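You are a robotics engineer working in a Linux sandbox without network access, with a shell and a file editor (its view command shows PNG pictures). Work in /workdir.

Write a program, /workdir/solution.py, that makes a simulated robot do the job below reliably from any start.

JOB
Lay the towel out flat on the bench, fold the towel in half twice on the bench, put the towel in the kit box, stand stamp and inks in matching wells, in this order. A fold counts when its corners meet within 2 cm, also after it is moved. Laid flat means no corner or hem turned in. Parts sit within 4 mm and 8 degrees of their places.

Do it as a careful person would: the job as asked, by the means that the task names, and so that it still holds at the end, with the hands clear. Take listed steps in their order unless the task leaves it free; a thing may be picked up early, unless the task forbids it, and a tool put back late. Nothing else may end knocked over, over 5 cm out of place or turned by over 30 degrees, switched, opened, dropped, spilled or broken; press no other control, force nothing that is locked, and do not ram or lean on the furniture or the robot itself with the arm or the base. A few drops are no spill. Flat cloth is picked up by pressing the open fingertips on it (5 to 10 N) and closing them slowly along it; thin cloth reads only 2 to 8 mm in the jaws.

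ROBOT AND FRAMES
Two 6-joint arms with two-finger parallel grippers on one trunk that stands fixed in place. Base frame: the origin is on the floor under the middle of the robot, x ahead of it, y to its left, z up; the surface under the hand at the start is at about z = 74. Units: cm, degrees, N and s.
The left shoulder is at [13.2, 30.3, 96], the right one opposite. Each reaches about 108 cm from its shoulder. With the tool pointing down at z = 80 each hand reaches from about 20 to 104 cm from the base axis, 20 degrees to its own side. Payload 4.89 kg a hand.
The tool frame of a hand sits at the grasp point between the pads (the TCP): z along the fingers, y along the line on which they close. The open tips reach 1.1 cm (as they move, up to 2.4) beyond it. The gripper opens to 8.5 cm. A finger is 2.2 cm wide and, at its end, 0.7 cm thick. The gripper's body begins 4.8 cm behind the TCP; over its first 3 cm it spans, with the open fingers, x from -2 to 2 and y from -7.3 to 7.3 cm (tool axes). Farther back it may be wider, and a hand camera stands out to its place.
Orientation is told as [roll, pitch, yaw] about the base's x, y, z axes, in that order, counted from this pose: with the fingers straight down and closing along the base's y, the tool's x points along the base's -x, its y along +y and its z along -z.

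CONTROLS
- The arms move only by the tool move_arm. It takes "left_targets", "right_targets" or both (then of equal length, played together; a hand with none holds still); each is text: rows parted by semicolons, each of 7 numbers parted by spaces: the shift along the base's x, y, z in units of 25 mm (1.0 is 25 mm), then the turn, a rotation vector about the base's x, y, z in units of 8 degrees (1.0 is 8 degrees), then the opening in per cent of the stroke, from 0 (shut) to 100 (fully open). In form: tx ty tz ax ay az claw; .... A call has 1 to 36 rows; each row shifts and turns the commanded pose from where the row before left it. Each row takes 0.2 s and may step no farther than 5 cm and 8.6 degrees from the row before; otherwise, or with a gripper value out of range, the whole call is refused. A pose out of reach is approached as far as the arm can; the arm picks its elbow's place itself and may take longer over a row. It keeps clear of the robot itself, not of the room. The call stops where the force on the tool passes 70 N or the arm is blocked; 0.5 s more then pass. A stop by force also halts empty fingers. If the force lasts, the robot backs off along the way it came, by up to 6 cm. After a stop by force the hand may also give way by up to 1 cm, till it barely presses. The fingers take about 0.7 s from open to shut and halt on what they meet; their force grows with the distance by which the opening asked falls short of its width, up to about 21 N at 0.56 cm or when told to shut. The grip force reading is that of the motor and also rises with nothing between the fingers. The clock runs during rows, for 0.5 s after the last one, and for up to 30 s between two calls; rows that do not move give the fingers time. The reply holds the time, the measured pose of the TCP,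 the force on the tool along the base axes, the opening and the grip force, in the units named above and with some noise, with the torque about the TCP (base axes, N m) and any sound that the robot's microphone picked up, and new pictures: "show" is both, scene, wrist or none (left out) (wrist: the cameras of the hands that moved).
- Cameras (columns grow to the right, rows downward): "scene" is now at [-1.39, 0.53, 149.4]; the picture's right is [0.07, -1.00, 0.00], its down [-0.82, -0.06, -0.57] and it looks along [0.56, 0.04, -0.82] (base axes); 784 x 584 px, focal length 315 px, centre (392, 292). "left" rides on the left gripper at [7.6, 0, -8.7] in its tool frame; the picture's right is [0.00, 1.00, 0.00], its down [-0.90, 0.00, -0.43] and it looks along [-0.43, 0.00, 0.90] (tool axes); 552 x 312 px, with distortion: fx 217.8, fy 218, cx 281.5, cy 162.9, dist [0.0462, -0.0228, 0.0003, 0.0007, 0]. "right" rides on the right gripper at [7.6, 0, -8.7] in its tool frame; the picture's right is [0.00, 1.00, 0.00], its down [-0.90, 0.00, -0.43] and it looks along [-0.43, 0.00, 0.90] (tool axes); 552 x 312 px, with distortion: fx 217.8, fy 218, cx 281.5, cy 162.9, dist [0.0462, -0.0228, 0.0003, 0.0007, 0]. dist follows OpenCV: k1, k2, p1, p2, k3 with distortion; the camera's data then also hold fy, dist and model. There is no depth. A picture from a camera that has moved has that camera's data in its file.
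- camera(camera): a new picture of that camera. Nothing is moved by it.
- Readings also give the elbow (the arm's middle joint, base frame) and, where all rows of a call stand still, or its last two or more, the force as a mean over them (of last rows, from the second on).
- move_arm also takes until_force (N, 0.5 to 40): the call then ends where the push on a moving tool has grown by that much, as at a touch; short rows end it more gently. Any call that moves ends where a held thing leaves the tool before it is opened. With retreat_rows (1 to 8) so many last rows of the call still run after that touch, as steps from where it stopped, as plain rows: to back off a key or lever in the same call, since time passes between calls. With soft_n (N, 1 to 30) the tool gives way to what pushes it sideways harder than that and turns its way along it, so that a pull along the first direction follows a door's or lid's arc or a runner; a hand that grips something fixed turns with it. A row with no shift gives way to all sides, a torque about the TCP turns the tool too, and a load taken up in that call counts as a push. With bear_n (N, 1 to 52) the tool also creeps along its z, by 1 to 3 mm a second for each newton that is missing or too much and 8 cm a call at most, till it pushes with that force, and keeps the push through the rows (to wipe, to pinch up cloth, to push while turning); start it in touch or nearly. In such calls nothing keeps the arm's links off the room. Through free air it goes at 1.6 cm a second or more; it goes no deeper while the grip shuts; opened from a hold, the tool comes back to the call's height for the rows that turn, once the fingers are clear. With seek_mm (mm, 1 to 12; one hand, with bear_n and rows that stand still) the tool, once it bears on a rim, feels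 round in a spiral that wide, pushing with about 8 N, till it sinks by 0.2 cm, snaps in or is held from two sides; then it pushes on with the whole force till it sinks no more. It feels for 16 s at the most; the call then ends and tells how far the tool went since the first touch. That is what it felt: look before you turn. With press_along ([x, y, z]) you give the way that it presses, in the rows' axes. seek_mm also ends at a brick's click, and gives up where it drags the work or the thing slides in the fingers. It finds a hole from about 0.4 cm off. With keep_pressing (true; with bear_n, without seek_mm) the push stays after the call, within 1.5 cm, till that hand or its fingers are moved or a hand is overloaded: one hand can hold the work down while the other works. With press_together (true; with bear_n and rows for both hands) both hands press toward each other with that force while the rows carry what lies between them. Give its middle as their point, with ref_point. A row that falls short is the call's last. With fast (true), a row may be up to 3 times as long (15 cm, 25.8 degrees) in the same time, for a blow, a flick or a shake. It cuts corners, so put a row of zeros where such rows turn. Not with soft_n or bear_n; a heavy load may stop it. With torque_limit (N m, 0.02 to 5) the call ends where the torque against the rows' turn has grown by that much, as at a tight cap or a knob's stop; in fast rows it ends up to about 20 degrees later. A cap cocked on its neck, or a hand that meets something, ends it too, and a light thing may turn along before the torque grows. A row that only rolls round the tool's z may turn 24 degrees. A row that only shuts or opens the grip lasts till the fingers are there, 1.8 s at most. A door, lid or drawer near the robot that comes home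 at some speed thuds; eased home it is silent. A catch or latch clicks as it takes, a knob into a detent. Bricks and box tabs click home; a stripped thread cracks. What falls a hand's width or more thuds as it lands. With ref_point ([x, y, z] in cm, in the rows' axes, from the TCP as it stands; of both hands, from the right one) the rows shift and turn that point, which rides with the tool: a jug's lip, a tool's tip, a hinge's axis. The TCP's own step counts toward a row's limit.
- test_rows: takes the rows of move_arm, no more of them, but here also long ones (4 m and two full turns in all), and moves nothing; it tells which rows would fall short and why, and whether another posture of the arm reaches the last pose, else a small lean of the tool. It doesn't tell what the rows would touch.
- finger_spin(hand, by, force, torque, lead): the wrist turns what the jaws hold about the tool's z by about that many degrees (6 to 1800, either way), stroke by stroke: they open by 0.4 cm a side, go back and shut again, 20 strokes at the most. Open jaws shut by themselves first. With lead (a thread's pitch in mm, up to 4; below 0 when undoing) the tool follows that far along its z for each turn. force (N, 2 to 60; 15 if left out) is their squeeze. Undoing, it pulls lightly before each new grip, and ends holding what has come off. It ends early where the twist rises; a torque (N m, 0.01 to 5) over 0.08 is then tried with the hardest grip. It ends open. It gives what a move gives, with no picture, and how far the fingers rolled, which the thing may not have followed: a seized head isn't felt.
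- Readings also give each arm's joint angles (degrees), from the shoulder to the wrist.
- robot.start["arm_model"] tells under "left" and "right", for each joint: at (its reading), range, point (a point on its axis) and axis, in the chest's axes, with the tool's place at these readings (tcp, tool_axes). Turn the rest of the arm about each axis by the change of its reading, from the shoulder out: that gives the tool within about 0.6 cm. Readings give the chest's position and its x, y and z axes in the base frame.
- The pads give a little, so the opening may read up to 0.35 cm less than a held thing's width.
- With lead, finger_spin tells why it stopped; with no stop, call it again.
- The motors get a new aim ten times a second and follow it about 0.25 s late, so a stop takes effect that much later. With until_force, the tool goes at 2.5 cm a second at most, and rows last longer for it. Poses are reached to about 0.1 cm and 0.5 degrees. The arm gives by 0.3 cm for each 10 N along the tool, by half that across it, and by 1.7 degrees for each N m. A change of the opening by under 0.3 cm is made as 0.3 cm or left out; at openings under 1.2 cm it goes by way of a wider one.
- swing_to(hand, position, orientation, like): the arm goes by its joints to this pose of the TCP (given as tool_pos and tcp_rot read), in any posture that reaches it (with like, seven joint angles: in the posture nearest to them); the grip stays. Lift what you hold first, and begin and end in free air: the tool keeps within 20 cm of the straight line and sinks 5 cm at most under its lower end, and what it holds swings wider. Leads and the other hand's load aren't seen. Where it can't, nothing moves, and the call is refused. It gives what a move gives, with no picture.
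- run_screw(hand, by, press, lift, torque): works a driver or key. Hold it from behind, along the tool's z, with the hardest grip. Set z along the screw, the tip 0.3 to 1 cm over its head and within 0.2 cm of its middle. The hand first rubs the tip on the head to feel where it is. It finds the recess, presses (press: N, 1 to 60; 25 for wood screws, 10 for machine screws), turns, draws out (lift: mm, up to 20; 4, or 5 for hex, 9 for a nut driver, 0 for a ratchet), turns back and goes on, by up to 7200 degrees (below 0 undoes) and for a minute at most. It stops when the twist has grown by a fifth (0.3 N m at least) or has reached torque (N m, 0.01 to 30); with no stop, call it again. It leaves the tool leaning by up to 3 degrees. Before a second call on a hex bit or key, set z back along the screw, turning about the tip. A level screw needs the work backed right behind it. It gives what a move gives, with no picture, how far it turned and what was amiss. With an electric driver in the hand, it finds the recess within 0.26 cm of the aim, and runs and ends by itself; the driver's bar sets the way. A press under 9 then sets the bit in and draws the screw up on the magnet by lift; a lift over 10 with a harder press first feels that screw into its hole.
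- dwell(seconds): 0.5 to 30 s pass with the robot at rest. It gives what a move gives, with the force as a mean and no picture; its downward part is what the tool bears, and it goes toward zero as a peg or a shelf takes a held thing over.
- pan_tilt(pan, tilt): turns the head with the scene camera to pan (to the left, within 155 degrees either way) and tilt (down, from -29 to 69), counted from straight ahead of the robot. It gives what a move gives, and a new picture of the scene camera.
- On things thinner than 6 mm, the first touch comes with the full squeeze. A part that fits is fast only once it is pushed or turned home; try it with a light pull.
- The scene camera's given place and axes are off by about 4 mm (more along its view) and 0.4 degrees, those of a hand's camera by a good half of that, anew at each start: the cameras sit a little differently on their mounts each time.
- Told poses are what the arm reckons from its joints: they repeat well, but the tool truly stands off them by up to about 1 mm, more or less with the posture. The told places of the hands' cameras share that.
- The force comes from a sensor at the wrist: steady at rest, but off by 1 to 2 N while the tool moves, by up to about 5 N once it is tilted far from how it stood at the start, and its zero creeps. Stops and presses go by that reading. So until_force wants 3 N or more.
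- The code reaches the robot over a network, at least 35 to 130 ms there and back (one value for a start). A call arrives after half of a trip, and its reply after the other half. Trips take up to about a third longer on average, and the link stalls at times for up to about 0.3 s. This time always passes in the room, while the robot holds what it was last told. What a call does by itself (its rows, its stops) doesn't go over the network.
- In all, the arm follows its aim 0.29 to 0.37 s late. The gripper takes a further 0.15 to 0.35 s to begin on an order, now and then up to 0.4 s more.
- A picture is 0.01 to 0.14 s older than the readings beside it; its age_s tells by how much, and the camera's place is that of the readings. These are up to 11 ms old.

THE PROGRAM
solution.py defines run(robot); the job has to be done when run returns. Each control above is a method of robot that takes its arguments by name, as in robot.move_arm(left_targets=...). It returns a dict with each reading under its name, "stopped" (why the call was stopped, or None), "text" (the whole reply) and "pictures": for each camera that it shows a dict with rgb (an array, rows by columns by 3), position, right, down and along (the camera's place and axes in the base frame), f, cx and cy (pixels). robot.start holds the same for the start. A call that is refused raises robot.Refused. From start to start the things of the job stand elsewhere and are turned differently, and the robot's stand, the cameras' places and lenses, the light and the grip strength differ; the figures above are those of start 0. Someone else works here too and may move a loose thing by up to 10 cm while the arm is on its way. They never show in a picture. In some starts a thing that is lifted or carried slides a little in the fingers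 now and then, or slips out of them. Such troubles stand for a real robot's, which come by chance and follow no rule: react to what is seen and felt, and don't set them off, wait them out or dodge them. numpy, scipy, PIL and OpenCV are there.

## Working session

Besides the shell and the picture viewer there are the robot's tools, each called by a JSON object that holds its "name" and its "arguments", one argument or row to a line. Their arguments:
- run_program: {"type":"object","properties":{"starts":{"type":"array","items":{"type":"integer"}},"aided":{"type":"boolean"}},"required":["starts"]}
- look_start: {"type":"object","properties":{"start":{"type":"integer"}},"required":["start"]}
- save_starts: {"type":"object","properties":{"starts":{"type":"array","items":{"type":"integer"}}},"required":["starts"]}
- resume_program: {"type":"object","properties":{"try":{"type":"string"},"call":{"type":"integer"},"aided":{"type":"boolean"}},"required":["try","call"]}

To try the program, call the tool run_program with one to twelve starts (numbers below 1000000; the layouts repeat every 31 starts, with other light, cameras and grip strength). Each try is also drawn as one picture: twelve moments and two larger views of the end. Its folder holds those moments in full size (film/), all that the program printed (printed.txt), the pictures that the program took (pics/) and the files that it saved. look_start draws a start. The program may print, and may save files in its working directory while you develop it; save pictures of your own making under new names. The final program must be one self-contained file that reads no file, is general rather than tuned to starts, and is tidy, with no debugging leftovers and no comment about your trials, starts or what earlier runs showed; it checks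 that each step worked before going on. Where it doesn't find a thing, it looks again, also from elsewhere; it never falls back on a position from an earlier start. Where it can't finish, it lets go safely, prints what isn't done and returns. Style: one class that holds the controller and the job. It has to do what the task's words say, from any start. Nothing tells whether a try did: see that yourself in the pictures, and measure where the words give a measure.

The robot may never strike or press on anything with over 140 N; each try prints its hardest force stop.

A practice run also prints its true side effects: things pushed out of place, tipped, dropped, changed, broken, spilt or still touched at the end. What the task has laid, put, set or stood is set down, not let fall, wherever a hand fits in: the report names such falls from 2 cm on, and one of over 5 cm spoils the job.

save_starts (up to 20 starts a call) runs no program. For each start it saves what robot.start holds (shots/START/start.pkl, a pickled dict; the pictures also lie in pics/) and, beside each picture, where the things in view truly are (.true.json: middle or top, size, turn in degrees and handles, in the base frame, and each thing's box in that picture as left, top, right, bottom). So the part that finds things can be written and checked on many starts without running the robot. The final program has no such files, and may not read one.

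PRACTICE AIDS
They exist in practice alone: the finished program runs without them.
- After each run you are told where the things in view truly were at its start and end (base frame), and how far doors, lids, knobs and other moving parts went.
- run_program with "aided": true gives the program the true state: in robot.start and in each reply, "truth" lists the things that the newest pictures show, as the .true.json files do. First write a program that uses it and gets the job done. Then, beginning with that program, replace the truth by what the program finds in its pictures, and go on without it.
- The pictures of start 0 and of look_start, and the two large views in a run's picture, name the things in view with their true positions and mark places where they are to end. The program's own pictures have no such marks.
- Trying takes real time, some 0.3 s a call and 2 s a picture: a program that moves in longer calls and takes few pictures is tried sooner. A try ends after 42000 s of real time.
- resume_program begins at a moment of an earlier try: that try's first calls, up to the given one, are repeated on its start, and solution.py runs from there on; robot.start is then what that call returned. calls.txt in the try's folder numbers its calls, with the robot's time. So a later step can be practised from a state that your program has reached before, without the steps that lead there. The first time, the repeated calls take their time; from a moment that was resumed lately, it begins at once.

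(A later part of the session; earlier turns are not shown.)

{"name": "run_program", "arguments": {
  "starts": [0,1,3,4,7,9,12,16,17,22,26,29],
  "aided": true
}}

```text
start 0: the program ran to its end; ended at 493 s after 191 calls; force stops 0; side effects: none; picture: runs/040_start0/film.png
truly, at the start (base frame, cm): towel middle [58.6, 82.1, 76.2], its own corners [[53.9, 94.4, 74.1], [63.9, 83.2, 74.1], [48.6, 74.0, 74.4], [61.6, 92.4, 74.1]], 18% lying open; bench top [67.3, 15.5, 74.0], turned -90.0 degrees; kit box top [43.8, 23.8, 74.5], turned -90.0 degrees; dot stamp middle [47.8, -0.6, 77.6], turned -175.0 degrees; red ink pot middle [54.4, -0.1, 76.9], turned -85.0 degrees; yellow ink pot middle [41.2, -1.1, 76.9], turned -85.0 degrees; green ink pot middle [34.6, -1.6, 76.9], turned -85.0 degrees; blue ink pot middle [60.9, 0.5, 76.9], turned -85.0 degrees; ink tray middle [47.8, -0.6, 74.5], turned -85.0 degrees; kit box middle [43.8, 20.5, 75.8], turned -90.0 degrees
truly, at the end (base frame, cm): towel middle [80.8, -0.6, 75.0], its own corners [[91.7, 21.0, 74.3], [83.4, -15.6, 75.8], [87.0, -19.5, 74.2], [90.9, 13.7, 76.1]], 43% lying open; bench top [67.3, 15.5, 74.0], turned -90.0 degrees; dot stamp middle [47.8, -0.6, 77.6], turned -175.0 degrees; red ink pot middle [54.4, -0.1, 76.9], turned -85.0 degrees; yellow ink pot middle [41.2, -1.1, 76.9], turned -85.0 degrees; green ink pot middle [34.6, -1.6, 76.9], turned -85.0 degrees; blue ink pot middle [60.9, 0.5, 76.9], turned -85.0 degrees; yellow t-shirt middle [62.0, -42.5, 76.2], its own corners (two of the hem, then the upper outer ends) [[56.9, -44.8, 74.3], [62.4, -41.9, 74.2], [65.2, -48.7, 74.1], [57.6, -31.0, 74.1]], the middle of its top edge [66.5, -39.0,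 74.2], 22% lying open; ink tray middle [47.8, -0.6, 74.5], turned -85.0 degrees
EXC self.phase else 480): raise Late()
                                                        ^^^^^^^^^^^^
<run_path>.Late

start 1: the program ran to its end; ended at 488 s after 195 calls; force stops 0; side effects: none; picture: runs/040_start1/film.png
truly, at the start (base frame, cm): towel middle [75.6, 25.4, 76.8], its own corners [[71.7, 38.5, 74.1], [82.8, 27.7, 74.1], [62.9, 14.8, 74.1], [74.1, 34.4, 78.4]], 15% lying open; bench top [82.3, -29.5, 74.0], turned -90.0 degrees; kit box top [58.8, -21.2, 74.5], turned -90.0 degrees; dot stamp middle [59.9, -47.3, 77.6], turned -177.0 degrees; red ink pot middle [66.5, -47.0, 76.9], turned -87.0 degrees; yellow ink pot middle [53.4, -47.7, 76.9], turned -87.0 degrees; green ink pot middle [46.8, -48.0, 76.9], turned -87.0 degrees; blue ink pot middle [73.1, -46.6, 76.9], turned -87.0 degrees; ink tray middle [59.9, -47.3, 74.5], turned -87.0 degrees; kit box middle [58.8, -24.5, 75.8], turned -90.0 degrees
truly, at the end (base frame, cm): towel middle [70.7, 9.1, 75.9], its own corners [[80.0, 14.8, 74.1], [84.1, 17.6, 74.8], [68.3, 18.1, 74.8], [65.2, 9.9, 76.0]], 24% lying open; bench top [82.3, -29.5, 74.0], turned -90.0 degrees; kit box top [58.8, -21.7, 74.5], turned -91.0 degrees; dot stamp middle [59.9, -47.3, 77.6], turned -177.0 degrees; red ink pot middle [66.5, -47.0, 76.9], turned -87.0 degrees; yellow ink pot middle [53.4, -47.7, 76.9], turned -87.0 degrees; green ink pot middle [46.8, -48.0, 76.9], turned -87.0 degrees; blue ink pot middle [73.1, -46.6, 76.9], turned -87.0 degrees; kit box middle [58.8, -25.0, 75.8], turned -91.0 degrees; ink tray middle [59.9, -47.3, 74.5], turned -87.0 degrees
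EXC self.phase else 480): raise Late()
                                                        ^^^^^^^^^^^^
<run_path>.Late

start 3: the program ran to its end; ended at 483 s after 191 calls; force stops 0; side effects: none; picture: runs/040_start3/film.png
truly, at the start (base frame, cm): towel middle [79.0, 38.4, 76.7], its own corners [[74.9, 51.4, 74.1], [85.2, 40.2, 74.1], [67.4, 31.9, 74.1], [78.8, 51.9, 77.3]], 17% lying open; bench top [82.3, -19.5, 74.0], turned -90.0 degrees; kit box top [58.8, -11.2, 74.5], turned -90.0 degrees; dot stamp middle [59.2, -36.7, 77.8], turned 178.0 degrees; red ink pot middle [67.3, -35.8, 76.9], turned -55.0 degrees; yellow ink pot middle [53.2, -38.3, 76.9], turned -82.0 degrees; green ink pot middle [46.7, -39.2, 76.9], turned -82.0 degrees; blue ink pot middle [72.8, -35.6, 76.9], turned -82.0 degrees; ink tray middle [59.8, -37.4, 74.5], turned -82.0 degrees; kit box middle [58.8, -14.5, 75.8], turned -90.0 degrees
truly, at the end (base frame, cm): towel middle [58.2, -10.2, 75.1], its own corners [[66.9, -0.6, 76.1], [67.5, -0.8, 75.4], [66.8, -0.6, 77.5], [71.8, -4.3, 74.6]], 27% lying open; bench top [82.3, -19.5, 74.0], turned -90.0 degrees; kit box top [58.8, -11.3, 74.5], turned -90.0 degrees; dot stamp middle [59.2, -36.7, 77.8], turned 178.0 degrees; red ink pot middle [67.3, -35.8, 76.9], turned -55.0 degrees; yellow ink pot middle [53.2, -38.3, 76.9], turned -82.0 degrees; green ink pot middle [46.7, -39.2, 76.9], turned -82.0 degrees; blue ink pot middle [72.8, -35.6, 76.9], turned -82.0 degrees; kit box middle [58.8, -14.6, 75.8], turned -90.0 degrees; ink tray middle [59.8, -37.4, 74.5], turned -82.0 degrees
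EXC self.phase else 480): raise Late()
                                                        ^^^^^^^^^^^^
<run_path>.Late

start 4: the program ran to its end; ended at 485 s after 175 calls; force stops 0; side effects: none; picture: runs/040_start4/film.png
truly, at the start (base frame, cm): towel middle [75.1, 41.6, 76.3], its own corners [[68.3, 52.7, 74.1], [80.9, 44.3, 74.1], [68.9, 32.4, 74.1], [69.4, 52.3, 74.3]], 17% lying open; bench top [87.3, -14.5, 74.0], turned -90.0 degrees; kit box top [63.8, -6.2, 74.5], turned -90.0 degrees; dot stamp middle [68.7, -31.5, 77.6], turned -172.0 degrees; red ink pot middle [75.2, -30.6, 76.9], turned -82.0 degrees; yellow ink pot middle [62.2, -32.4, 76.9], turned -82.0 degrees; green ink pot middle [55.6, -33.3, 76.9], turned -82.0 degrees; blue ink pot middle [81.8, -29.7, 76.9], turned -82.0 degrees; ink tray middle [68.7, -31.5, 74.5], turned -82.0 degrees; kit box middle [63.8, -9.5, 75.8], turned -90.0 degrees
truly, at the end (base frame, cm): towel middle [79.9, 48.8, 75.7], its own corners [[80.7, 42.0, 74.2], [78.2, 49.1, 78.7], [73.8, 50.6, 75.6], [90.1, 38.3, 74.1]], 24% lying open; bench top [87.3, -14.5, 74.0], turned -90.0 degrees; kit box top [63.8, -6.2, 74.5], turned -90.0 degrees; kit box middle [63.8, -9.5, 75.8], turned -90.0 degrees
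EXC self.phase else 480): raise Late()
                                                        ^^^^^^^^^^^^
<run_path>.Late

start 7: the program ran to its end; ended at 519 s after 196 calls; force stops 0; side effects: none; picture: runs/040_start7/film.png
truly, at the start (base frame, cm): towel middle [60.6, 33.3, 76.6], its own corners [[58.7, 46.6, 74.1], [66.7, 32.7, 74.1], [50.8, 26.0, 74.1], [65.0, 42.7, 76.1]], 16% lying open; bench top [77.3, -24.5, 74.0], turned -90.0 degrees; kit box top [53.8, -16.2, 74.5], turned -90.0 degrees; dot stamp middle [56.8, -43.5, 77.6], turned -176.0 degrees; red ink pot middle [63.4, -43.1, 76.9], turned -86.0 degrees; yellow ink pot middle [50.3, -44.0, 76.9], turned -86.0 degrees; green ink pot middle [43.7, -44.4, 76.9], turned -86.0 degrees; blue ink pot middle [70.0, -42.6, 76.9], turned -86.0 degrees; ink tray middle [56.8, -43.5, 74.5], turned -86.0 degrees; kit box middle [53.8, -19.5, 75.8], turned -90.0 degrees; yellow t-shirt middle [72.0, -82.5, 76.2], its own corners (two of the hem, then the upper outer ends) [[67.0, -84.8, 74.3], [72.4, -81.9, 74.2], [75.3, -88.7, 74.1], [67.6, -71.0, 74.1]], the middle of its top edge [76.6, -79.0, 74.2], 22% lying open
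truly, at the end (base frame, cm): towel middle [56.2, 23.7, 74.7], its own corners [[66.7, 2.4, 74.5], [50.0, 46.2, 74.1], [59.6, 47.8, 74.1], [64.7, 10.3, 75.4]], 42% lying open; bench top [77.3, -24.5, 74.0], turned -90.0 degrees; kit box top [53.6, -16.9, 74.5], turned -90.0 degrees; dot stamp middle [56.8, -43.5, 77.6], turned -176.0 degrees; red ink pot middle [63.4, -43.1, 76.9], turned -86.0 degrees; yellow ink pot middle [50.3, -44.0, 76.9], turned -86.0 degrees; green ink pot middle [43.7, -44.4, 76.9], turned -86.0 degrees; blue ink pot middle [70.0, -42.6, 76.9], turned -86.0 degrees; kit box middle [53.7, -20.2, 75.8], turned -90.0 degrees
EXC self.phase else 480): raise Late()
                                                        ^^^^^^^^^^^^
<run_path>.Late

start 9: the program ran to its end; ended at 488 s after 214 calls; force stops 0; side effects: none; picture: runs/040_start9/film.png
truly, at the start (base frame, cm): towel middle [85.5, 32.2, 76.3], its own corners [[83.5, 45.6, 74.1], [91.1, 31.8, 74.1], [71.7, 26.9, 74.1], [89.0, 45.1, 74.7]], 20% lying open; bench top [92.3, -29.5, 74.0], turned -90.0 degrees; kit box top [68.8, -21.2, 74.5], turned -90.0 degrees; dot stamp middle [72.2, -46.4, 77.6], turned -174.0 degrees; red ink pot middle [78.7, -45.6, 76.9], turned -84.0 degrees; yellow ink pot middle [65.6, -47.1, 76.9], turned -84.0 degrees; green ink pot middle [59.1, -47.8, 76.9], turned -84.0 degrees; blue ink pot middle [85.3, -44.9, 76.9], turned -84.0 degrees; kit box middle [68.8, -24.5, 75.8], turned -90.0 degrees; ink tray middle [72.2, -46.4, 74.5], turned -84.0 degrees
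truly, at the end (base frame, cm): towel middle [74.8, 19.8, 74.2], its own corners [[57.5, -2.9, 74.1], [58.5, 41.7, 75.0], [88.2, 43.9, 74.1], [91.1, -1.9, 74.3]], 93% lying open; kit box top [68.8, -21.3, 74.5], turned -90.0 degrees; dot stamp middle [72.2, -46.4, 77.6], turned -174.0 degrees; red ink pot middle [78.7, -45.6, 76.9], turned -84.0 degrees; yellow ink pot middle [65.6, -47.1, 76.9], turned -84.0 degrees; green ink pot middle [59.1, -47.8, 76.9], turned -84.0 degrees; blue ink pot middle [85.3, -44.9, 76.9], turned -84.0 degrees; kit box middle [68.8, -24.6, 75.8], turned -90.0 degrees
EXC self.phase else 480): raise Late()
                                                        ^^^^^^^^^^^^
<run_path>.Late

start 12: the program ran to its end; ended at 485 s after 199 calls; force stops 0; side effects: none; picture: runs/040_start12/film.png
truly, at the start (base frame, cm): towel middle [57.1, 67.9, 76.3], its own corners [[51.2, 80.2, 74.1], [62.8, 69.7, 74.1], [49.2, 58.2, 74.5], [58.3, 79.4, 75.4]], 19% lying open; bench top [62.3, 10.5, 74.0], turned -90.0 degrees; kit box top [38.8, 18.8, 74.5], turned -90.0 degrees; dot stamp middle [40.7, -8.0, 77.6], turned -177.0 degrees; red ink pot middle [47.3, -7.6, 76.9], turned -87.0 degrees; yellow ink pot middle [34.1, -8.3, 76.9], turned -87.0 degrees; green ink pot middle [27.5, -8.6, 76.9], turned -87.0 degrees; blue ink pot middle [53.9, -7.3, 76.9], turned -87.0 degrees; kit box middle [38.8, 15.5, 75.8], turned -90.0 degrees; ink tray middle [40.7, -8.0, 74.5], turned -87.0 degrees
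truly, at the end (base frame, cm): towel middle [35.7, 44.0, 76.2], its own corners [[37.3, 52.1, 74.1], [41.9, 48.2, 75.2], [43.0, 51.8, 74.8], [41.9, 51.2, 74.1]], 14% lying open; bench top [62.3, 10.5, 74.0], turned -90.0 degrees; kit box top [38.8, 18.8, 74.5], turned -90.0 degrees; dot stamp middle [40.7, -8.0, 77.6], turned -177.0 degrees; red ink pot middle [47.3, -7.6, 76.9], turned -87.0 degrees; yellow ink pot middle [34.1, -8.3, 76.9], turned -87.0 degrees; green ink pot middle [27.5, -8.6, 76.9], turned -87.0 degrees; blue ink pot middle [53.9, -7.3, 76.9], turned -87.0 degrees; kit box middle [38.8, 15.5, 75.8], turned -90.0 degrees; yellow t-shirt middle [57.0, -47.5, 76.2], its own corners (two of the hem, then the upper outer ends) [[51.9, -49.8, 74.3], [57.4, -46.9, 74.2], [60.2, -53.7, 74.1], [52.6, -36.0, 74.1]], the middle of its top edge [61.5, -44.0, 74.2], 22% lying open
EXC self.phase else 480): raise Late()
                                                        ^^^^^^^^^^^^
<run_path>.Late

start 16: the program ran to its end; ended at 508 s after 208 calls; force stops 0; side effects: none; picture: runs/040_start16/film.png
truly, at the start (base frame, cm): towel middle [68.4, 85.1, 77.0], its own corners [[62.0, 96.3, 74.1], [74.4, 87.3, 74.1], [59.4, 74.8, 74.1], [69.8, 95.5, 79.1]], 14% lying open; bench top [72.3, 20.5, 74.0], turned -90.0 degrees; kit box top [48.8, 28.8, 74.5], turned -90.0 degrees; dot stamp middle [53.6, 0.7, 77.6], turned 176.0 degrees; red ink pot middle [60.2, 0.2, 76.9], turned -94.0 degrees; yellow ink pot middle [47.0, 1.2, 76.9], turned -94.0 degrees; green ink pot middle [40.4, 1.6, 76.9], turned -94.0 degrees; blue ink pot middle [66.8, -0.2, 76.9], turned -94.0 degrees; ink tray middle [53.6, 0.7, 74.5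], turned -94.0 degrees; kit box middle [48.8, 25.5, 75.8], turned -90.0 degrees
truly, at the end (base frame, cm): towel middle [48.0, 28.7, 75.0], its own corners [[60.3, 31.5, 75.3], [58.6, 30.6, 75.0], [60.3, 36.0, 75.1], [56.6, 39.0, 74.6]], 27% lying open; bench top [72.3, 20.5, 74.0], turned -90.0 degrees; kit box top [48.8, 28.8, 74.5], turned -90.0 degrees; dot stamp middle [53.6, 0.7, 77.6], turned 176.0 degrees; red ink pot middle [60.2, 0.2, 76.9], turned -94.0 degrees; yellow ink pot middle [47.0, 1.2, 76.9], turned -94.0 degrees; green ink pot middle [40.4, 1.6, 76.9], turned -94.0 degrees; blue ink pot middle [66.8, -0.2, 76.9], turned -94.0 degrees; kit box middle [48.8, 25.5, 75.8], turned -90.0 degrees; yellow t-shirt middle [67.0, -37.5, 76.2], its own corners (two of the hem, then the upper outer ends) [[61.9, -39.8, 74.3], [67.4, -36.9, 74.2], [70.2, -43.7, 74.1], [62.6, -26.0, 74.1]], the middle of its top edge [71.5, -34.0, 74.2], 22% lying open; ink tray middle [53.6, 0.7, 74.5], turned -94.0 degrees
EXC self.phase else 480): raise Late()
                                                        ^^^^^^^^^^^^
<run_path>.Late

start 17: the program ran to its end; ended at 640 s after 226 calls; force stops 0; side effects: none; picture: runs/040_start17/film.png
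truly, at the start (base frame, cm): towel middle [94.3, 36.6, 76.5], its own corners [[89.0, 48.9, 74.2], [100.1, 38.1, 74.1], [84.3, 32.8, 74.1], [95.1, 47.9, 77.5]], 19% lying open; bench top [102.3, -19.5, 74.0], turned -90.0 degrees; kit box top [78.8, -11.2, 74.5], turned -90.0 degrees; dot stamp middle [82.3, -36.9, 77.6], turned 173.0 degrees; red ink pot middle [88.9, -37.7, 76.9], turned -97.0 degrees; yellow ink pot middle [75.8, -36.0, 76.9], turned -97.0 degrees; green ink pot middle [69.3, -35.2, 76.9], turned -97.0 degrees; blue ink pot middle [95.2, -37.4, 76.9], turned -163.0 degrees; ink tray middle [82.3, -36.9, 74.5], turned -97.0 degrees; kit box middle [78.8, -14.5, 75.8], turned -90.0 degrees
truly, at the end (base frame, cm): towel middle [86.2, 30.6, 74.2], its own corners [[99.9, 5.5, 75.2], [104.0, 50.8, 74.1], [73.2, 53.1, 74.5], [66.3, 10.2, 74.9]], 95% lying open; bench top [102.3, -19.5, 74.0], turned -90.0 degrees; kit box top [78.8, -11.3, 74.5], turned -90.0 degrees; blue ink pot middle [95.2, -37.4, 76.9], turned -163.0 degrees; kit box middle [78.8, -14.6, 75.8], turned -90.0 degrees
EXC self.phase else 480): raise Late()
                                                        ^^^^^^^^^^^^
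<run_path>.Late

start 22: the program ran to its end; ended at 494 s after 216 calls; force stops 0; side effects: none; picture: runs/040_start22/film.png
truly, at the start (base frame, cm): towel middle [74.1, 66.5, 76.9], its own corners [[65.5, 76.5, 74.1], [79.3, 69.9, 74.2], [66.8, 53.8, 74.1], [70.6, 76.8, 79.0]], 16% lying open; bench top [77.3, 10.5, 74.0], turned -90.0 degrees; kit box top [53.8, 18.8, 74.5], turned -90.0 degrees; dot stamp middle [54.7, -8.7, 77.6], turned 175.0 degrees; red ink pot middle [61.3, -9.2, 76.9], turned -95.0 degrees; yellow ink pot middle [48.2, -8.1, 76.9], turned -95.0 degrees; green ink pot middle [41.6, -7.6, 76.9], turned -95.0 degrees; blue ink pot middle [66.9, -8.7, 76.9], turned -12.0 degrees; ink tray middle [54.7, -8.7, 74.5], turned -95.0 degrees; kit box middle [53.8, 15.5, 75.8], turned -90.0 degrees
truly, at the end (base frame, cm): towel middle [91.0, 0.1, 74.1], its own corners [[72.8, 22.9, 74.1], [75.3, -22.4, 74.9], [108.8, -23.3, 74.6], [107.1, 24.1, 74.1]], 99% lying open; bench top [77.3, 10.5, 74.0], turned -90.0 degrees; kit box top [53.8, 18.8, 74.5], turned -90.0 degrees; dot stamp middle [54.7, -8.7, 77.6], turned 175.0 degrees; red ink pot middle [61.3, -9.2, 76.9], turned -95.0 degrees; yellow ink pot middle [48.2, -8.1, 76.9], turned -95.0 degrees; green ink pot middle [41.6, -7.6, 76.9], turned -95.0 degrees; blue ink pot middle [66.9, -8.7, 76.9], turned -12.0 degrees; kit box middle [53.8, 15.5, 75.8], turned -90.0 degrees; yellow t-shirt middle [72.0, -47.5, 76.2], its own corners (two of the hem, then the upper outer ends) [[66.9, -49.8, 74.3], [72.4, -46.9, 74.2], [75.2, -53.7, 74.1], [67.6, -36.0, 74.1]], the middle of its top edge [76.5, -44.0, 74.2], 22% lying open; ink tray middle [54.7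, -8.7, 74.5], turned -95.0 degrees
EXC self.phase else 480): raise Late()
                                                        ^^^^^^^^^^^^
<run_path>.Late

start 26: the program ran to its end; ended at 538 s after 212 calls; force stops 0; side effects: none; picture: runs/040_start26/film.png
truly, at the start (base frame, cm): towel middle [58.1, 37.4, 76.6], its own corners [[52.1, 49.3, 74.1], [64.3, 38.7, 74.1], [48.5, 27.5, 74.1], [56.6, 47.9, 75.9]], 17% lying open; bench top [72.3, -19.5, 74.0], turned -90.0 degrees; kit box top [48.8, -11.2, 74.5], turned -90.0 degrees; dot stamp middle [50.6, -39.1, 77.6], turned 180.0 degrees; red ink pot middle [57.2, -39.1, 76.9], turned -90.0 degrees; yellow ink pot middle [43.7, -40.0, 76.9], turned 153.0 degrees; green ink pot middle [37.4, -39.0, 76.9], turned -90.0 degrees; blue ink pot middle [63.8, -39.1, 76.9], turned -90.0 degrees; ink tray middle [50.6, -39.1, 74.5], turned -90.0 degrees; kit box middle [48.8, -14.5, 75.8], turned -90.0 degrees; yellow t-shirt middle [67.0, -77.5, 76.2], its own corners (two of the hem, then the upper outer ends) [[61.9, -79.8, 74.3], [67.4, -76.9, 74.2], [70.2, -83.7, 74.1], [62.6, -66.0, 74.1]], the middle of its top edge [71.5, -74.0, 74.2], 22% lying open
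truly, at the end (base frame, cm): towel middle [45.0, -11.1, 75.1], its own corners [[55.7, -3.1, 74.7], [56.2, -2.7, 75.4], [55.3, -2.3, 75.6], [56.5, -3.4, 74.6]], 24% lying open; bench top [72.3, -19.5, 74.0], turned -90.0 degrees; kit box top [48.8, -11.2, 74.5], turned -90.0 degrees; dot stamp middle [50.6, -39.1, 77.6], turned 180.0 degrees; red ink pot middle [57.2, -39.1, 76.9], turned -90.0 degrees; yellow ink pot middle [43.7, -40.0, 76.9], turned 153.0 degrees; green ink pot middle [37.4, -39.0, 76.9], turned -90.0 degrees; blue ink pot middle [63.8, -39.1, 76.9], turned -90.0 degrees; kit box middle [48.8, -14.5, 75.8], turned -90.0 degrees; ink tray middle [50.6, -39.1, 74.5], turned -90.0 degrees
EXC self.phase else 480): raise Late()
                                                        ^^^^^^^^^^^^
<run_path>.Late

start 29: the program ran to its end; ended at 522 s after 206 calls; force stops 0; side effects: none; picture: runs/040_start29/film.png
truly, at the start (base frame, cm): towel middle [75.5, 8.5, 76.5], its own corners [[66.1, 18.9, 74.1], [80.6, 13.0, 74.1], [66.6, -3.4, 74.1], [73.0, 19.3, 76.6]], 18% lying open; bench top [87.3, -54.5, 74.0], turned -90.0 degrees; kit box top [63.8, -46.2, 74.5], turned -90.0 degrees; dot stamp middle [68.6, -71.1, 77.6], turned -175.0 degrees; red ink pot middle [76.4, -71.1, 76.9], turned -84.0 degrees; yellow ink pot middle [62.0, -71.6, 76.9], turned -85.0 degrees; green ink pot middle [55.4, -72.2, 76.9], turned -85.0 degrees; blue ink pot middle [81.7, -70.1, 76.9], turned -85.0 degrees; kit box middle [63.8, -49.5, 75.8], turned -90.0 degrees; ink tray middle [68.6, -71.1, 74.5], turned -85.0 degrees
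truly, at the end (base frame, cm): towel middle [69.5, -6.0, 74.2], its own corners [[85.3, 18.3, 74.2], [86.2, -28.1, 74.9], [55.9, -29.4, 74.6], [57.7, 16.0, 75.5]], 90% lying open; kit box middle [63.7, -50.2, 75.8], turned -89.0 degrees
EXC self.phase else 480): raise Late()
                                                        ^^^^^^^^^^^^
<run_path>.Late
```

```bash
cd /workdir && python3 dev/gs.py 040; python3 dev/sc.py 040 | cut -c1-150 | head -70
```

```text
040_start0 
  FLAT 107 265 side -1 w0.29,0.29 f1.hold@125 3.0/2.6 w0.29,0.29 f1.rel@129 1.5/3.2 f1.br@136 1.3/3.5 f2.see@140 1.3/3.5 w1.12 f2.hold@149 24.4 w1.12 f2.rel@153 24.4 f2.br@159 24.4 f2.br@165 24.4 bx.see@173 24.4 ERR 173 the towel's corners don't meet
040_start1 
  FLAT 84 194 side -1 w0.15,0.19 f1.hold@102 0.9/3.8 w0.08,0.19 f1.rel@106 1.6/2.9 f1.br@113 1.6/3.5 f2.see@118 1.6/3.5 w0.3 f2.hold@126 7.4 w0.3 f2.rel@130 4.6 f2.br@137 4.6 f2.br@143 4.6 bx.see@149 4.6 w0.65 bx.hold@159 3.2 w0.61 bx.rel@163 3.2 bx.see@168 3.2 BOXED 168 419
040_start3 
  FLAT 109 262 side -1 w0.25,0.17 f1.hold@127 3.2/3.3 w0.25,0.17 f1.rel@131 1.1/2.4 f1.br@138 1.0/1.6 f2.see@143 1.0/1.6 w0.31 f2.hold@151 5.6 w0.31 f2.rel@155 1.8 f2.br@162 1.9 f2.br@168 2.0 bx.see@172 2.0 w0.36 bx.hold@182 6.3 w0.36 bx.rel@186 6.9 bx.see@191 6.9 BOXED 191 483
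040_start4 
040_start7 
  FLAT 92 234 side -1 w0.16,0.23 f1.hold@110 3.0/2.9 w0.16,0.23 f1.rel@114 1.6/0.5 f1.br@121 1.4/3.1 f2.see@126 1.4/3.1 w0.31 f2.hold@134 8.5 w0.31 f2.rel@138 5.0 f2.br@145 4.5 f2.br@151 4.8 bx.see@157 4.8 ERR 157 the towel's corners don't meet
040_start9 
  FLAT 174 405 side -1 w0.16,0.21 ERR 188 the towel is not where it was
040_start12 
  FLAT 100 228 side -1 w0.16,0.24 f1.hold@118 3.6/1.8 w0.11,0.24 f1.rel@122 1.6/2.0 f1.br@129 0.8/3.0 f2.see@134 0.8/3.0 w0.41 f2.hold@142 7.7 w0.41 f2.rel@146 4.6 f2.br@153 4.3 f2.br@159 4.3 bx.see@165 4.3 w0.57 bx.hold@174 3.6 w0.57 bx.rel@178 3.6 bx.see@183 3.6 ERR 183 the towel hangs over the wall of the box
040_start16 
  FLAT 122 271 side -1 w0.16,0.29 f1.hold@140 3.0/2.3 w0.16,0.19 f1.rel@144 6.3/5.5 f1.br@151 6.3/5.7 f2.see@155 6.3/5.7 w0.32 f2.hold@164 10.8 w0.32 f2.rel@168 10.6 f2.br@175 9.8 f2.br@181 9.7 bx.see@189 9.7 w0.48 bx.hold@198 8.6 w0.35 bx.rel@202 8.6 bx.see@208 8.6 BOXED 208 508
040_start17 
040_start22 
  FLAT 110 260 side -1 w0.11,0.2 f1.hold@121 32.6/31.0 w0.11 f1.rel@125 33.6/31.0 w0.2 f1.hold@140 3.3/3.1 w0.2,0.2 f1.rel@144 4.7/4.3 f1.br@151 4.7/4.1 f2.see@155 4.7/4.1 f2.see@157 4.7/4.1 f2.see@159 4.7/4.1 ERR 159 the end of the folded towel could not be pinched
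040_start26 
  FLAT 123 290 side -1 w0.14,0.22 f1.hold@141 2.8/3.0 w0.14,0.14 f1.rel@145 0.7/1.0 f1.br@152 0.7/1.0 f2.see@157 0.7/1.0 w0.29 f2.hold@165 7.1 w0.29 f2.rel@169 1.7 f2.br@176 1.5 f2.br@182 1.5 bx.see@188 1.5 w0.65 bx.hold@198 2.0 w0.61 bx.rel@202 1.9 bx.see@208 1.9 ERR 208 the towel hangs over the wall of the box
040_start29 
0 159 l 2.4 1.8,-0.6,1.2 1.7,-0.8,1.1 1.6,-0.8,1.0 1.6,-0.8,1.0
0 159 l 2.4 3.1,1.0,0.9 3.0,0.9,0.8 3.0,0.9,0.8 3.0,0.9,0.7
1 73 r 2.4 1.4,-0.4,0.8 1.2,-0.5,0.8 1.2,-0.5,0.8 1.1,-0.5,0.8
1 106 r 2.4 1.2,-1.3,0.3 1.7,-1.5,0.3 1.7,-1.5,0.2 1.7,-1.5,0.2
1 130 r 2.4 1.8,5.3,0.2 1.8,5.3,0.2 1.8,5.3,0.2 1.8,5.3,0.2 1.8,5.3,0.2
1 137 r 2.4 2.1,-2.0,0.2 2.1,-2.0,0.2 2.1,-2.0,0.2 2.1,-2.0,0.2
1 137 r 2.4 1.4,1.3,0.1 1.3,1.2,0.0 1.3,1.2,0.0 1.3,1.2,0.0
1 137 r 2.4 2.1,0.5,0.6 2.0,0.5,0.6 2.0,0.5,0.6 2.0,0.5,0.6
3 131 l 2.4 1.7,-1.0,1.4 1.1,-1.0,1.2 0.9,-1.0,1.1 0.9,-1.0,1.1
4 75 l 2.4 2.1,-0.4,1.3 1.7,-0.2,1.2 1.6,-0.3,1.2 1.6,-0.3,1.2
4 75 r 2.4 1.7,-0.8,1.5 1.1,-0.6,1.1 1.1,-0.6,1.1 1.1,-0.6,1.1
4 88 l 1.1 1.7,-0.1,1.2 1.3,-0.1,1.3 1.3,-0.1,1.3 1.3,-0.1,1.3 1.3,-0.1,1.3
4 88 r 2.3 3.5,0.6,0.0 3.5,0.6,0.0 3.5,0.6,0.0 3.5,0.6,0.0 3.5,0.6,0.0
4 122 l 2.4 2.8,-3.9,0.1 0.8,-2.9,2.8 0.0,-2.3,3.1 -0.1,-2.2,3.1
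4 122 r 2.4 4.5,-0.0,1.4 4.1,0.1,1.3 2.5,-0.1,1.9 2.0,-0.1,1.7
4 135 l 1.7 2.2,0.6,0.0 2.2,0.6,0.0 2.2,0.6,0.0
4 135 r 1.3 1.3,-0.2,1.7 1.3,-0.2,1.7 1.3,-0.2,1.7
7 81 r 2.4 1.4,-0.8,0.9 1.0,-0.7,0.8 1.0,-0.8,0.8 -0.7,-0.4,0.9
7 145 r 2.4 2.1,1.7,1.2 1.9,1.8,0.5 1.8,1.8,0.5 1.8,1.8,0.5
7 145 r 2.4 1.5,0.1,0.5 0.9,0.4,0.0 0.9,0.4,0.0 0.9,0.4,0.0
9 157 l 2.4 4.4,-3.3,1.5 -0.6,0.8,0.0 -0.6,0.8,0.0 -0.6,0.8,0.0
9 157 r 2.4 1.4,-0.9,0.8 1.3,-0.9,0.7 1.3,-0.9,0.6 0.6,-0.7,0.2
12 87 r 2.4 1.3,-0.3,0.8 1.3,-0.3,0.8 1.2,-0.4,0.8 1.3,-0.5,0.8
16 97 r 2.4 1.6,-0.2,1.1 1.3,-0.0,1.0 1.2,0.1,1.0 1.2,0.1,1.0
16 110 r 0.9 1.3,-0.1,1.0 0.9,-0.1,1.1 1.0,-0.0,1.1
16 144 r 2.4 3.7,-3.4,1.5 3.7,-3.4,1.5 3.7,-3.4,1.5 3.7,-3.4,1.5
17 68 l 2.4 1.6,0.0,1.6 1.1,-0.1,1.1 1.1,-0.1,1.1 1.1,-0.1,1.1
17 79 l 2.7 3.0,-0.8,0.8 3.0,-0.7,0.3 3.0,-0.7,0.2 2.8,-0.7,0.2 2.7,-0.7,0.3 2.7,-0.7,0.3
17 115 l 2.4 2.0,1.3,0.7 1.9,1.2,0.7 1.9,1.2,0.7 1.8,1.1,0.7
17 115 r 2.4 1.7,-0.3,1.1 1.4,-0.3,0.9 1.2,-0.2,0.9 1.1,-0.1,0.8
17 126 l 1.2 1.8,-0.0,0.0 1.8,-0.0,0.0 1.8,-0.0,0.0
17 126 r 1.0 1.4,0.0,0.8 0.7,0.0,1.0 0.7,0.0,1.0
17 130 l 1.3 2.1,0.6,0.7 2.1,0.6,0.7 2.1,0.6,0.7
17 140 l 1.2 1.8,0.1,0.0 1.8,0.1,0.0 1.8,0.1,0.0
17 144 l 1.3 2.1,0.6,0.7 2.1,0.6,0.7 2.1,0.6,0.7
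17 179 l 2.4 2.1,0.7,0.7 2.0,0.8,0.7 2.0,0.8,0.7 1.9,0.7,0.7
17 190 l 1.7 1.5,-0.1,0.0 1.5,-0.1,0.0 1.5,-0.1,0.0
17 194 l 1.4 2.1,0.5,0.7 2.1,0.5,0.7 2.1,0.5,0.7
22 144 l 2.4 3.7,3.5,1.1 3.7,3.4,1.1 3.8,3.3,1.1 3.8,3.3,1.1
22 144 r 2.4 2.2,0.1,3.8 2.8,-3.0,0.3 2.6,-3.2,0.2 2.6,-3.2,0.2
26 176 r 2.4 1.4,0.8,0.1 1.4,0.8,0.1 1.4,0.8,0.1 1.4,0.8,0.1
29 152 r 2.4 1.4,-0.5,1.0 1.3,-0.5,1.0 1.3,-0.5,1.0 1.3,-0.5,1.0
29 171 r 1.8 1.5,-0.2,1.0 1.5,-0.2,1.0 1.5,-0.2,1.0
```

```bash
cd /workdir && for s in 0 1 3 7 12 16 26; do echo "== $s"; grep -E '^>> (GAP|BOX )' runs/040_start$s/log.txt | grep -v -E 'pin|bx.rel' | sed 's/>> //; s/, /,/g' | cut -c1-190; done; cat dev/pp.py; cat dev/seq.py
```

```text
== 0
GAP f1.hold 125 03/12 3.0 2.6 [1.7,-2.2,-1.2] [1.4,1.9,-1.2] top 2.7
GAP f1.rel 129 03/12 1.5 3.2 [0.3,-0.4,-1.4] [-2.2,1.9,-1.3] top 1.8
GAP f1.br 136 03/12 1.3 3.5 [-0.3,-0.0,-1.3] [-2.7,1.8,-1.2] top 1.8
GAP f2.see 140 03/12 1.3 3.5 [-0.3,-0.0,-1.3] [-2.7,1.8,-1.2] top 1.8
BOX 140 [18.3 48.3 17.4 47.1] [1.  0.3 0.4 0.7] 0.7
GAP f2.hold 149 03/12 16.4 3.5 01/23 24.4 7.5 02/13 23.7 8.6 [[-7.4,-23.2,0.1],[0.0,0.0,0.0],[2.7,-1.8,1.3],[-0.9,-8.3,2.0]] top 4.9
GAP f2.rel 153 03/12 21.9 3.5 01/23 24.4 2.1 02/13 23.8 3.6 [[-7.4,-23.2,0.1],[0.0,0.0,0.0],[2.8,-1.7,1.2],[1.4,-3.2,0.7]] top 4.4
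GAP f2.br 159 03/12 22.0 3.5 01/23 24.4 2.1 02/13 23.9 3.4 [[-7.6,-23.2,0.1],[0.0,0.0,0.0],[2.8,-1.7,1.2],[1.2,-3.0,0.9]] top 3.5
GAP f2.br 165 03/12 22.2 3.5 01/23 24.4 2.2 02/13 24.2 3.3 [[-7.6,-23.2,0.1],[0.0,0.0,0.0],[3.0,-1.5,1.0],[1.3,-2.9,0.7]] top 3.5
GAP bx.see 173 03/12 22.2 3.5 01/23 24.4 2.2 02/13 24.2 3.3 [[-7.6,-23.2,0.1],[0.0,0.0,0.0],[3.0,-1.5,1.0],[1.3,-2.9,0.7]] top 3.5
BOX 173 [18.8 23.7 18.2 29.1] [1.4 0.2 0.1 1.4] 1.1
== 1
GAP f1.hold 102 03/12 0.9 3.8 [-0.3,0.3,0.8] [-3.7,0.4,0.9] top 2.0
GAP f1.rel 106 03/12 1.6 2.9 [1.6,0.1,-0.3] [-2.9,0.5,0.1] top 1.8
GAP f1.br 113 03/12 1.6 3.5 [1.6,0.1,-0.3] [-3.4,0.6,0.0] top 1.8
GAP f2.see 118 03/12 1.6 3.5 [1.6,0.1,-0.3] [-3.4,0.6,0.0] top 1.8
BOX 118 [16.9 47.6 17.4 47.2] [0.3 0.8 0.3 1. ] 0.9
GAP f2.hold 126 03/12 1.9 3.4 01/23 7.3 6.8 02/13 7.4 5.9 [[2.5,6.0,3.5],[0.0,0.0,0.2],[3.3,-0.6,0.2],[0.9,5.3,2.7]] top 4.2
GAP f2.rel 130 03/12 3.2 3.5 01/23 4.6 2.2 02/13 1.3 2.6 [[0.0,0.0,0.2],[-4.3,1.5,0.2],[-0.9,0.9,0.2],[-2.2,1.7,1.8]] top 4.9
GAP f2.br 137 03/12 2.5 3.5 01/23 4.6 1.2 02/13 1.3 2.5 [[0.0,0.0,0.1],[-4.3,1.5,0.2],[-0.9,0.9,0.1],[-1.8,1.6,0.6]] top 3.8
GAP f2.br 143 03/12 2.4 3.4 01/23 4.6 1.2 02/13 1.3 2.5 [[0.0,0.0,0.0],[-4.3,1.5,0.2],[-1.0,0.8,0.0],[-1.8,1.5,0.6]] top 3.8
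GAP bx.see 149 03/12 2.4 3.4 01/23 4.6 1.2 02/13 1.3 2.5 [[0.0,0.0,0.0],[-4.3,1.5,0.2],[-1.0,0.8,0.0],[-1.8,1.5,0.6]] top 3.8
BOX 149 [16.9 24.2 18.5 24.8] [0.6 0.1 1.1 0.7] 1.3
GAP bx.hold 159 03/12 2.0 2.4 01/23 3.2 2.3 02/13 1.1 2.8 [[1.8,2.6,0.9],[0.0,0.0,0.6],[1.8,1.5,0.9],[-0.2,2.7,1.1]] top 4.6
GAP bx.see 168 03/12 1.9 2.4 01/23 3.2 2.3 02/13 1.1 2.7 [[1.8,2.6,0.9],[0.0,0.0,0.6],[1.8,1.5,0.9],[-0.1,2.7,1.1]] top 3.5
BOX 168 [24.8 17.3 22.7 18.9] [0.8 0.1 0.3 0.1] 0.6
== 3
GAP f1.hold 127 03/12 3.2 3.3 [-0.7,2.2,2.2] [-1.8,-2.1,1.8] top 2.7
GAP f1.rel 131 03/12 1.1 2.4 [0.3,0.6,0.9] [-0.6,-1.9,1.4] top 1.8
GAP f1.br 138 03/12 1.0 1.6 [0.4,0.6,0.7] [-0.1,-1.2,1.1] top 1.8
GAP f2.see 143 03/12 1.0 1.6 [0.4,0.6,0.7] [-0.1,-1.2,1.1] top 1.8
BOX 143 [17.2 47.5 16.8 47.2] [0.1 0.4 0.7 0.6] 0.7
GAP f2.hold 151 03/12 1.0 1.2 01/23 4.3 5.6 02/13 4.8 5.1 [[0.4,0.4,0.8],[-0.4,3.1,4.0],[-0.6,4.2,3.6],[0.0,0.0,0.0]] top 4.3
GAP f2.rel 155 03/12 0.7 1.7 01/23 1.5 1.8 02/13 1.8 0.9 [[0.4,0.4,0.4],[-0.5,-0.8,0.1],[-0.7,-0.2,1.7],[0.0,0.0,0.0]] top 2.9
GAP f2.br 162 03/12 0.6 1.7 01/23 1.4 1.8 02/13 1.9 0.9 [[0.7,1.2,0.3],[0.0,0.0,0.0],[0.0,0.2,1.7],[0.3,0.8,0.0]] top 2.1
GAP f2.br 168 03/12 0.6 1.4 01/23 1.6 1.8 02/13 2.0 1.0 [[0.7,1.4,0.3],[0.0,0.0,0.0],[-0.1,-0.0,1.4],[0.3,1.0,0.0]] top 2.0
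GAP bx.see 172 03/12 0.6 1.4 01/23 1.6 1.8 02/13 2.0 1.0 [[0.7,1.4,0.3],[0.0,0.0,0.0],[-0.1,-0.0,1.4],[0.3,1.0,0.0]] top 2.0
BOX 172 [17.1 23.9 17.1 24.7] [0.2 0.1 0.2 0.3] 0.5
GAP bx.hold 182 03/12 6.3 2.6 01/23 1.0 4.7 02/13 2.6 5.6 [[-4.9,3.7,2.0],[-4.3,3.5,1.2],[-3.9,1.4,2.7],[0.0,0.0,0.5]] top 5.1
GAP bx.see 191 03/12 6.3 2.2 01/23 0.9 6.9 02/13 1.4 5.6 [[-4.9,3.7,2.0],[-4.3,3.5,1.3],[-5.0,3.7,3.4],[0.0,0.0,0.5]] top 3.5
BOX 191 [25.9 18.3 24.9 19.3] [4.1 0.6 0.9 0.3] 3.2
== 7
GAP f1.hold 110 03/12 3.0 2.9 [1.6,-2.0,-1.6] [1.8,1.9,-1.2] top 2.2
GAP f1.rel 114 03/12 1.6 0.5 [0.1,-1.4,-0.7] [0.1,0.4,-0.2] top 2.2
GAP f1.br 121 03/12 1.4 3.1 [-0.6,-1.2,-0.5] [-2.8,1.3,0.0] top 2.1
GAP f2.see 126 03/12 1.4 3.1 [-0.6,-1.2,-0.5] [-2.8,1.3,0.0] top 2.1
BOX 126 [15.2 48.1 17.8 47.6] [0.1 0.2 0.3 1.5] 2.6
GAP f2.hold 134 03/12 1.4 3.1 01/23 7.2 7.1 02/13 8.5 5.9 [[0.0,0.0,0.4],[0.3,6.3,3.8],[3.3,6.9,4.0],[0.6,1.2,0.8]] top 4.5
GAP f2.rel 138 03/12 1.3 2.6 01/23 2.9 4.2 02/13 5.0 1.8 [[0.0,0.0,0.3],[2.0,1.7,1.6],[4.4,1.1,2.4],[0.6,1.1,0.7]] top 2.8
GAP f2.br 145 03/12 1.2 2.9 01/23 2.9 4.0 02/13 4.5 1.8 [[-4.5,-0.3,0.3],[-2.3,1.3,1.2],[0.0,0.0,0.1],[-3.9,0.7,0.5]] top 2.6
GAP f2.br 151 03/12 1.1 2.7 01/23 2.8 3.8 02/13 4.8 1.7 [[-4.8,-0.3,0.2],[-2.4,1.1,0.5],[0.0,0.0,0.0],[-3.8,0.2,0.0]] top 2.6
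GAP bx.see 157 03/12 1.1 2.7 01/23 2.8 3.8 02/13 4.8 1.7 [[-4.8,-0.3,0.2],[-2.4,1.1,0.5],[0.0,0.0,0.0],[-3.8,0.2,0.0]] top 2.6
BOX 157 [17.7 25.1 21.4 24.9] [0.5 0.7 1.1 1.4] 1.6
== 12
GAP f1.hold 118 03/12 3.6 1.8 [2.5,-1.1,-2.4] [1.3,-0.2,-1.2] top 2.5
GAP f1.rel 122 03/12 1.6 2.0 [1.0,-0.5,-1.1] [-1.9,0.5,0.0] top 1.8
GAP f1.br 129 03/12 0.8 3.0 [0.8,0.2,0.0] [-2.9,0.7,0.0] top 1.8
GAP f2.see 134 03/12 0.8 3.0 [0.8,0.2,0.0] [-2.9,0.7,0.0] top 1.8
BOX 134 [17.7 47.6 16.8 47.3] [0.7 0.1 0.5 0.6] 0.8
GAP f2.hold 142 03/12 0.8 6.1 01/23 7.7 4.9 02/13 4.8 7.3 [[0.0,0.0,0.0],[-5.5,5.2,1.6],[-0.1,3.2,3.6],[-0.8,-0.1,0.0]] top 4.7
GAP f2.rel 146 03/12 0.8 3.5 01/23 4.6 2.1 02/13 2.3 3.9 [[0.0,0.0,0.0],[-4.3,-1.1,1.3],[-0.8,-1.5,1.6],[-0.8,-0.1,0.0]] top 2.4
GAP f2.br 153 03/12 0.8 3.2 01/23 4.3 2.1 02/13 2.4 3.6 [[0.0,0.0,0.0],[-4.0,-1.1,1.2],[-0.9,-1.4,1.7],[-0.8,-0.1,0.0]] top 2.3
GAP f2.br 159 03/12 0.7 3.2 01/23 4.3 1.9 02/13 2.2 3.6 [[0.0,0.0,0.0],[-4.0,-1.1,1.2],[-0.8,-1.5,1.4],[-0.7,-0.2,0.0]] top 2.3
GAP bx.see 165 03/12 0.7 3.2 01/23 4.3 1.9 02/13 2.2 3.6 [[0.0,0.0,0.0],[-4.0,-1.1,1.2],[-0.8,-1.5,1.4],[-0.7,-0.2,0.0]] top 2.3
BOX 165 [16.8 24.3 18.3 24. ] [0.2 0.3 0.4 0.3] 0.9
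GAP bx.hold 174 03/12 2.0 3.6 01/23 3.4 1.6 02/13 2.0 3.4 [[0.0,0.0,0.5],[-2.2,-2.4,1.5],[-1.0,1.0,1.9],[-1.8,0.8,0.5]] top 5.2
GAP bx.see 183 03/12 2.0 3.6 01/23 3.3 1.6 02/13 2.0 3.5 [[0.0,0.0,0.5],[-2.1,-2.4,1.5],[-1.0,1.0,1.9],[-1.8,0.9,0.5]] top 4.0
BOX 183 [23.7 16.9 23.  19.5] [1.3 0.1 0.1 1.1] 1.0
== 16
GAP f1.hold 140 03/12 3.0 2.3 [-2.4,-1.6,0.7] [-2.2,0.5,0.6] top 2.6
GAP f1.rel 144 03/12 6.3 5.5 [-6.2,0.8,1.0] [-5.5,0.2,0.7] top 1.6
GAP f1.br 151 03/12 6.3 5.7 [-6.2,0.8,1.0] [-5.6,0.2,0.9] top 1.6
GAP f2.see 155 03/12 6.3 5.7 [-6.2,0.8,1.0] [-5.6,0.2,0.9] top 1.6
BOX 155 [16.7 47.8 17.2 47.5] [1.6 0.7 0.5 0.3] 1.3
GAP f2.hold 164 03/12 6.5 5.7 01/23 5.9 10.8 02/13 10.4 9.3 [[-8.7,4.6,4.1],[-5.6,0.3,1.5],[0.0,0.0,0.6],[-4.7,9.5,2.6]] top 5.8
GAP f2.rel 168 03/12 10.6 6.1 01/23 2.7 9.1 02/13 4.6 9.2 [[0.0,0.0,0.5],[-1.9,1.9,0.5],[4.2,1.8,0.6],[1.4,10.5,0.8]] top 2.9
GAP f2.br 175 03/12 9.8 6.1 01/23 2.6 8.5 02/13 4.6 8.4 [[1.9,-1.8,0.5],[0.0,0.0,0.4],[6.1,0.0,0.6],[2.9,7.9,0.8]] top 2.0
GAP f2.br 181 03/12 9.7 6.1 01/23 2.5 8.4 02/13 4.8 8.3 [[1.7,-1.8,0.5],[0.0,0.0,0.4],[6.1,0.0,0.6],[2.9,7.8,0.8]] top 2.0
GAP bx.see 189 03/12 9.7 6.1 01/23 2.5 8.4 02/13 4.8 8.3 [[1.7,-1.8,0.5],[0.0,0.0,0.4],[6.1,0.0,0.6],[2.9,7.8,0.8]] top 2.0
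BOX 189 [17.2 24.1 18.1 25.7] [0.  0.7 1.2 2.4] 1.8
GAP bx.hold 198 03/12 8.2 5.8 01/23 2.0 4.5 02/13 4.5 8.6 [[3.4,-7.4,1.2],[1.7,-8.4,0.9],[3.4,-2.9,1.0],[0.0,0.0,0.5]] top 4.6
GAP bx.see 208 03/12 8.4 5.7 01/23 1.9 4.8 02/13 4.5 8.6 [[3.7,-7.5,1.2],[2.0,-8.4,0.9],[3.7,-3.0,1.0],[0.0,0.0,0.5]] top 3.1
BOX 208 [26.3 16.4 23.8 20.6] [3.8 0.3 0.3 1.1] 3.1
== 26
GAP f1.hold 141 03/12 2.8 3.0 [-1.7,1.7,1.4] [0.0,-1.2,2.7] top 2.8
GAP f1.rel 145 03/12 0.7 1.0 [0.2,0.7,0.1] [1.0,-0.2,0.0] top 1.8
GAP f1.br 152 03/12 0.7 1.0 [0.2,0.7,0.1] [1.0,-0.2,0.0] top 1.8
GAP f2.see 157 03/12 0.7 1.0 [0.2,0.7,0.1] [1.0,-0.2,0.0] top 1.8
BOX 157 [17.  47.4 17.2 47.4] [0.5 0.6 0.5 0.7] 0.6
GAP f2.hold 165 03/12 0.7 1.5 01/23 5.7 7.1 02/13 6.6 6.3 [[0.1,0.7,0.1],[-0.8,5.4,3.2],[-2.1,6.1,3.1],[0.0,0.0,0.0]] top 5.3
GAP f2.rel 169 03/12 0.7 1.7 01/23 1.5 1.7 02/13 1.7 1.0 [[0.2,0.7,0.1],[0.5,-0.7,0.5],[-0.5,0.2,1.6],[0.0,0.0,0.0]] top 3.0
GAP f2.br 176 03/12 0.7 1.5 01/23 1.5 1.4 02/13 1.5 1.0 [[0.2,0.7,0.1],[0.5,-0.7,0.5],[-0.5,0.2,1.3],[0.0,0.0,0.0]] top 3.0
GAP f2.br 182 03/12 0.7 1.4 01/23 1.5 1.3 02/13 1.4 1.0 [[0.2,0.7,0.1],[0.5,-0.7,0.5],[-0.3,0.1,1.2],[0.0,0.0,0.0]] top 3.0
GAP bx.see 188 03/12 0.7 1.4 01/23 1.5 1.3 02/13 1.4 1.0 [[0.2,0.7,0.1],[0.5,-0.7,0.5],[-0.3,0.1,1.2],[0.0,0.0,0.0]] top 3.0
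BOX 188 [17.3 24.  17.4 24.2] [0.1 0.5 0.5 0.6] 0.8
GAP bx.hold 198 03/12 0.9 1.0 01/23 0.9 2.0 02/13 1.3 1.1 [[-0.9,0.2,0.6],[-0.5,0.6,1.3],[-1.5,0.8,1.5],[0.0,0.0,0.5]] top 4.6
GAP bx.see 208 03/12 0.9 1.0 01/23 0.9 1.9 02/13 1.3 1.1 [[-0.9,0.1,0.6],[-0.5,0.6,1.3],[-1.4,0.8,1.5],[0.0,0.0,0.5]] top 4.4
BOX 208 [23.  17.2 22.8 18.2] [0.7 0.1 0.5 0.3] 1.4
# pp.py TAG RUN... : the hand pictures taken just before each GAP line with that tag
import sys,glob,re,cv2,numpy as np
T=[]
for run in [r for a in sys.argv[2:] for r in sorted(glob.glob('runs/'+a))]:
    L=open(run+'/log.txt').read().split('\n'); pics=sorted(p for p in glob.glob(run+'/pics/*.png') if '/000_' not in p and 'scene' not in p)
    cams=[i for i,l in enumerate(L) if re.match(r'\d+ t\d+ r\d+ \S* ?(left|right) ',l)]
    for i,l in enumerate(L):
        if re.match('>> GAP ('+sys.argv[1]+')',l):
            for k,c in enumerate(cams):
                if i-3<c<i and all(x in cams for x in range(c,i)):
                    im=cv2.imread(pics[k])[40:,60:-60]; cv2.putText(im,run[14:]+l[6:18],(3,14),0,.5,(0,0,255)); T.append(im)
c=4; T+=[T[0]*0]*(-len(T)%c); cv2.imwrite('tmp/a.png',np.vstack([np.hstack(T[i:i+c]) for i in range(0,len(T),c)]))
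# seq.py RUN first last : sheet of top views with the action that followed
import sys,glob,re,cv2,numpy as np
T=[]
for spec in sys.argv[1:]:
    run,a,b=(spec.split(':')+['0','9999'])[:3] if spec.count(':')==0 else spec.split(':')
    acts={}; n=None
    for l in open(f'runs/{run}/log.txt'):
        w=l.split()
        if l.startswith('>> SEEN'): n=int(w[2]); acts[n]=[]
        elif n and l.startswith('>> pinch'):
            acts[n].append(' '.join(f'{h}{x} d{np.linalg.norm(np.array(v.split(),float)):.0f}' for h,x,v in re.findall(r'([lr]) w ([\d.]+) c\d \[([^\]]*)\]',l)))
        elif n and l.startswith('>>') and w[1] not in('GAP','BOX','w','CORN','scan','SCOOP','spread'): acts[n].append(' '.join(x for x in w[1:] if x not in('done','at') and not x.isdigit())[:36])
    for n in acts:
        if int(a)<=n<=int(b):
            im=cv2.resize(cv2.imread(f'runs/{run}/v{n:03d}.png')[20:-20],(250,222),interpolation=cv2.INTER_AREA)
            for i,s in enumerate([f'{run[9:]}/{n}']+acts[n][:4]): cv2.putText(im,s,(2,11+12*i),0,.4,(0,0,0) if i else (0,0,255))
            T.append(im)
c=7; T+=[T[0]*0]*(-len(T)%c); cv2.imwrite('tmp/a.png',np.vstack([np.hstack(T[i:i+c]) for i in range(0,len(T),c)]))
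```

```bash
cd /workdir && cat dev/cz.py; rm -f tmp/a.png; python3 dev/pp.py 'f1.(pin|hold|br)' 040_start1 040_start12 && python3 -c "
import cv2; im=cv2.imread('tmp/a.png'); print(im.shape)"
```

```text
# close views of true corners in hand pictures: cz.py run:call ...  (each: all camera calls within the 5 calls before)
import sys; sys.path.insert(0,'dev')
from off import *
T=[]
for spec in sys.argv[1:]:
    run,n,hand=spec.split(':'); n=int(n)
    R=recs('/workdir/runs/'+run)
    for r in R:
        if r[1]=='camera' and n-2<r[0]<=n:
            j,p=replay(run,r[0])
            if j.file.split('_')[-1][0]!=hand: continue
            K=np.array(j.truth['towel']['own_corners']); k=K[np.linalg.norm(K[:,:2]-p.position[:2],axis=1).argmin()]
            u,v=j.project(p,k); s=218/np.linalg.norm(k-p.position); z=22/s
            M=np.float32([[z,0,125-z*u],[0,z,125-z*v]]); im=cv2.warpAffine(np.clip(p.rgb,0,255),M,(250,250),flags=cv2.INTER_CUBIC)
            im=np.clip((im-im.mean())*1.8+150,0,255).astype(np.uint8)[...,::-1].copy()
            cv2.circle(im,(125,125),2,(255,0,255)); cv2.putText(im,f'{run[9:]}/{r[0]} z{k[2]-74.1:.1f}',(3,12),0,.45,(0,0,255)); T.append(im)
sheet(T,7)
(816, 1728, 3)
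```

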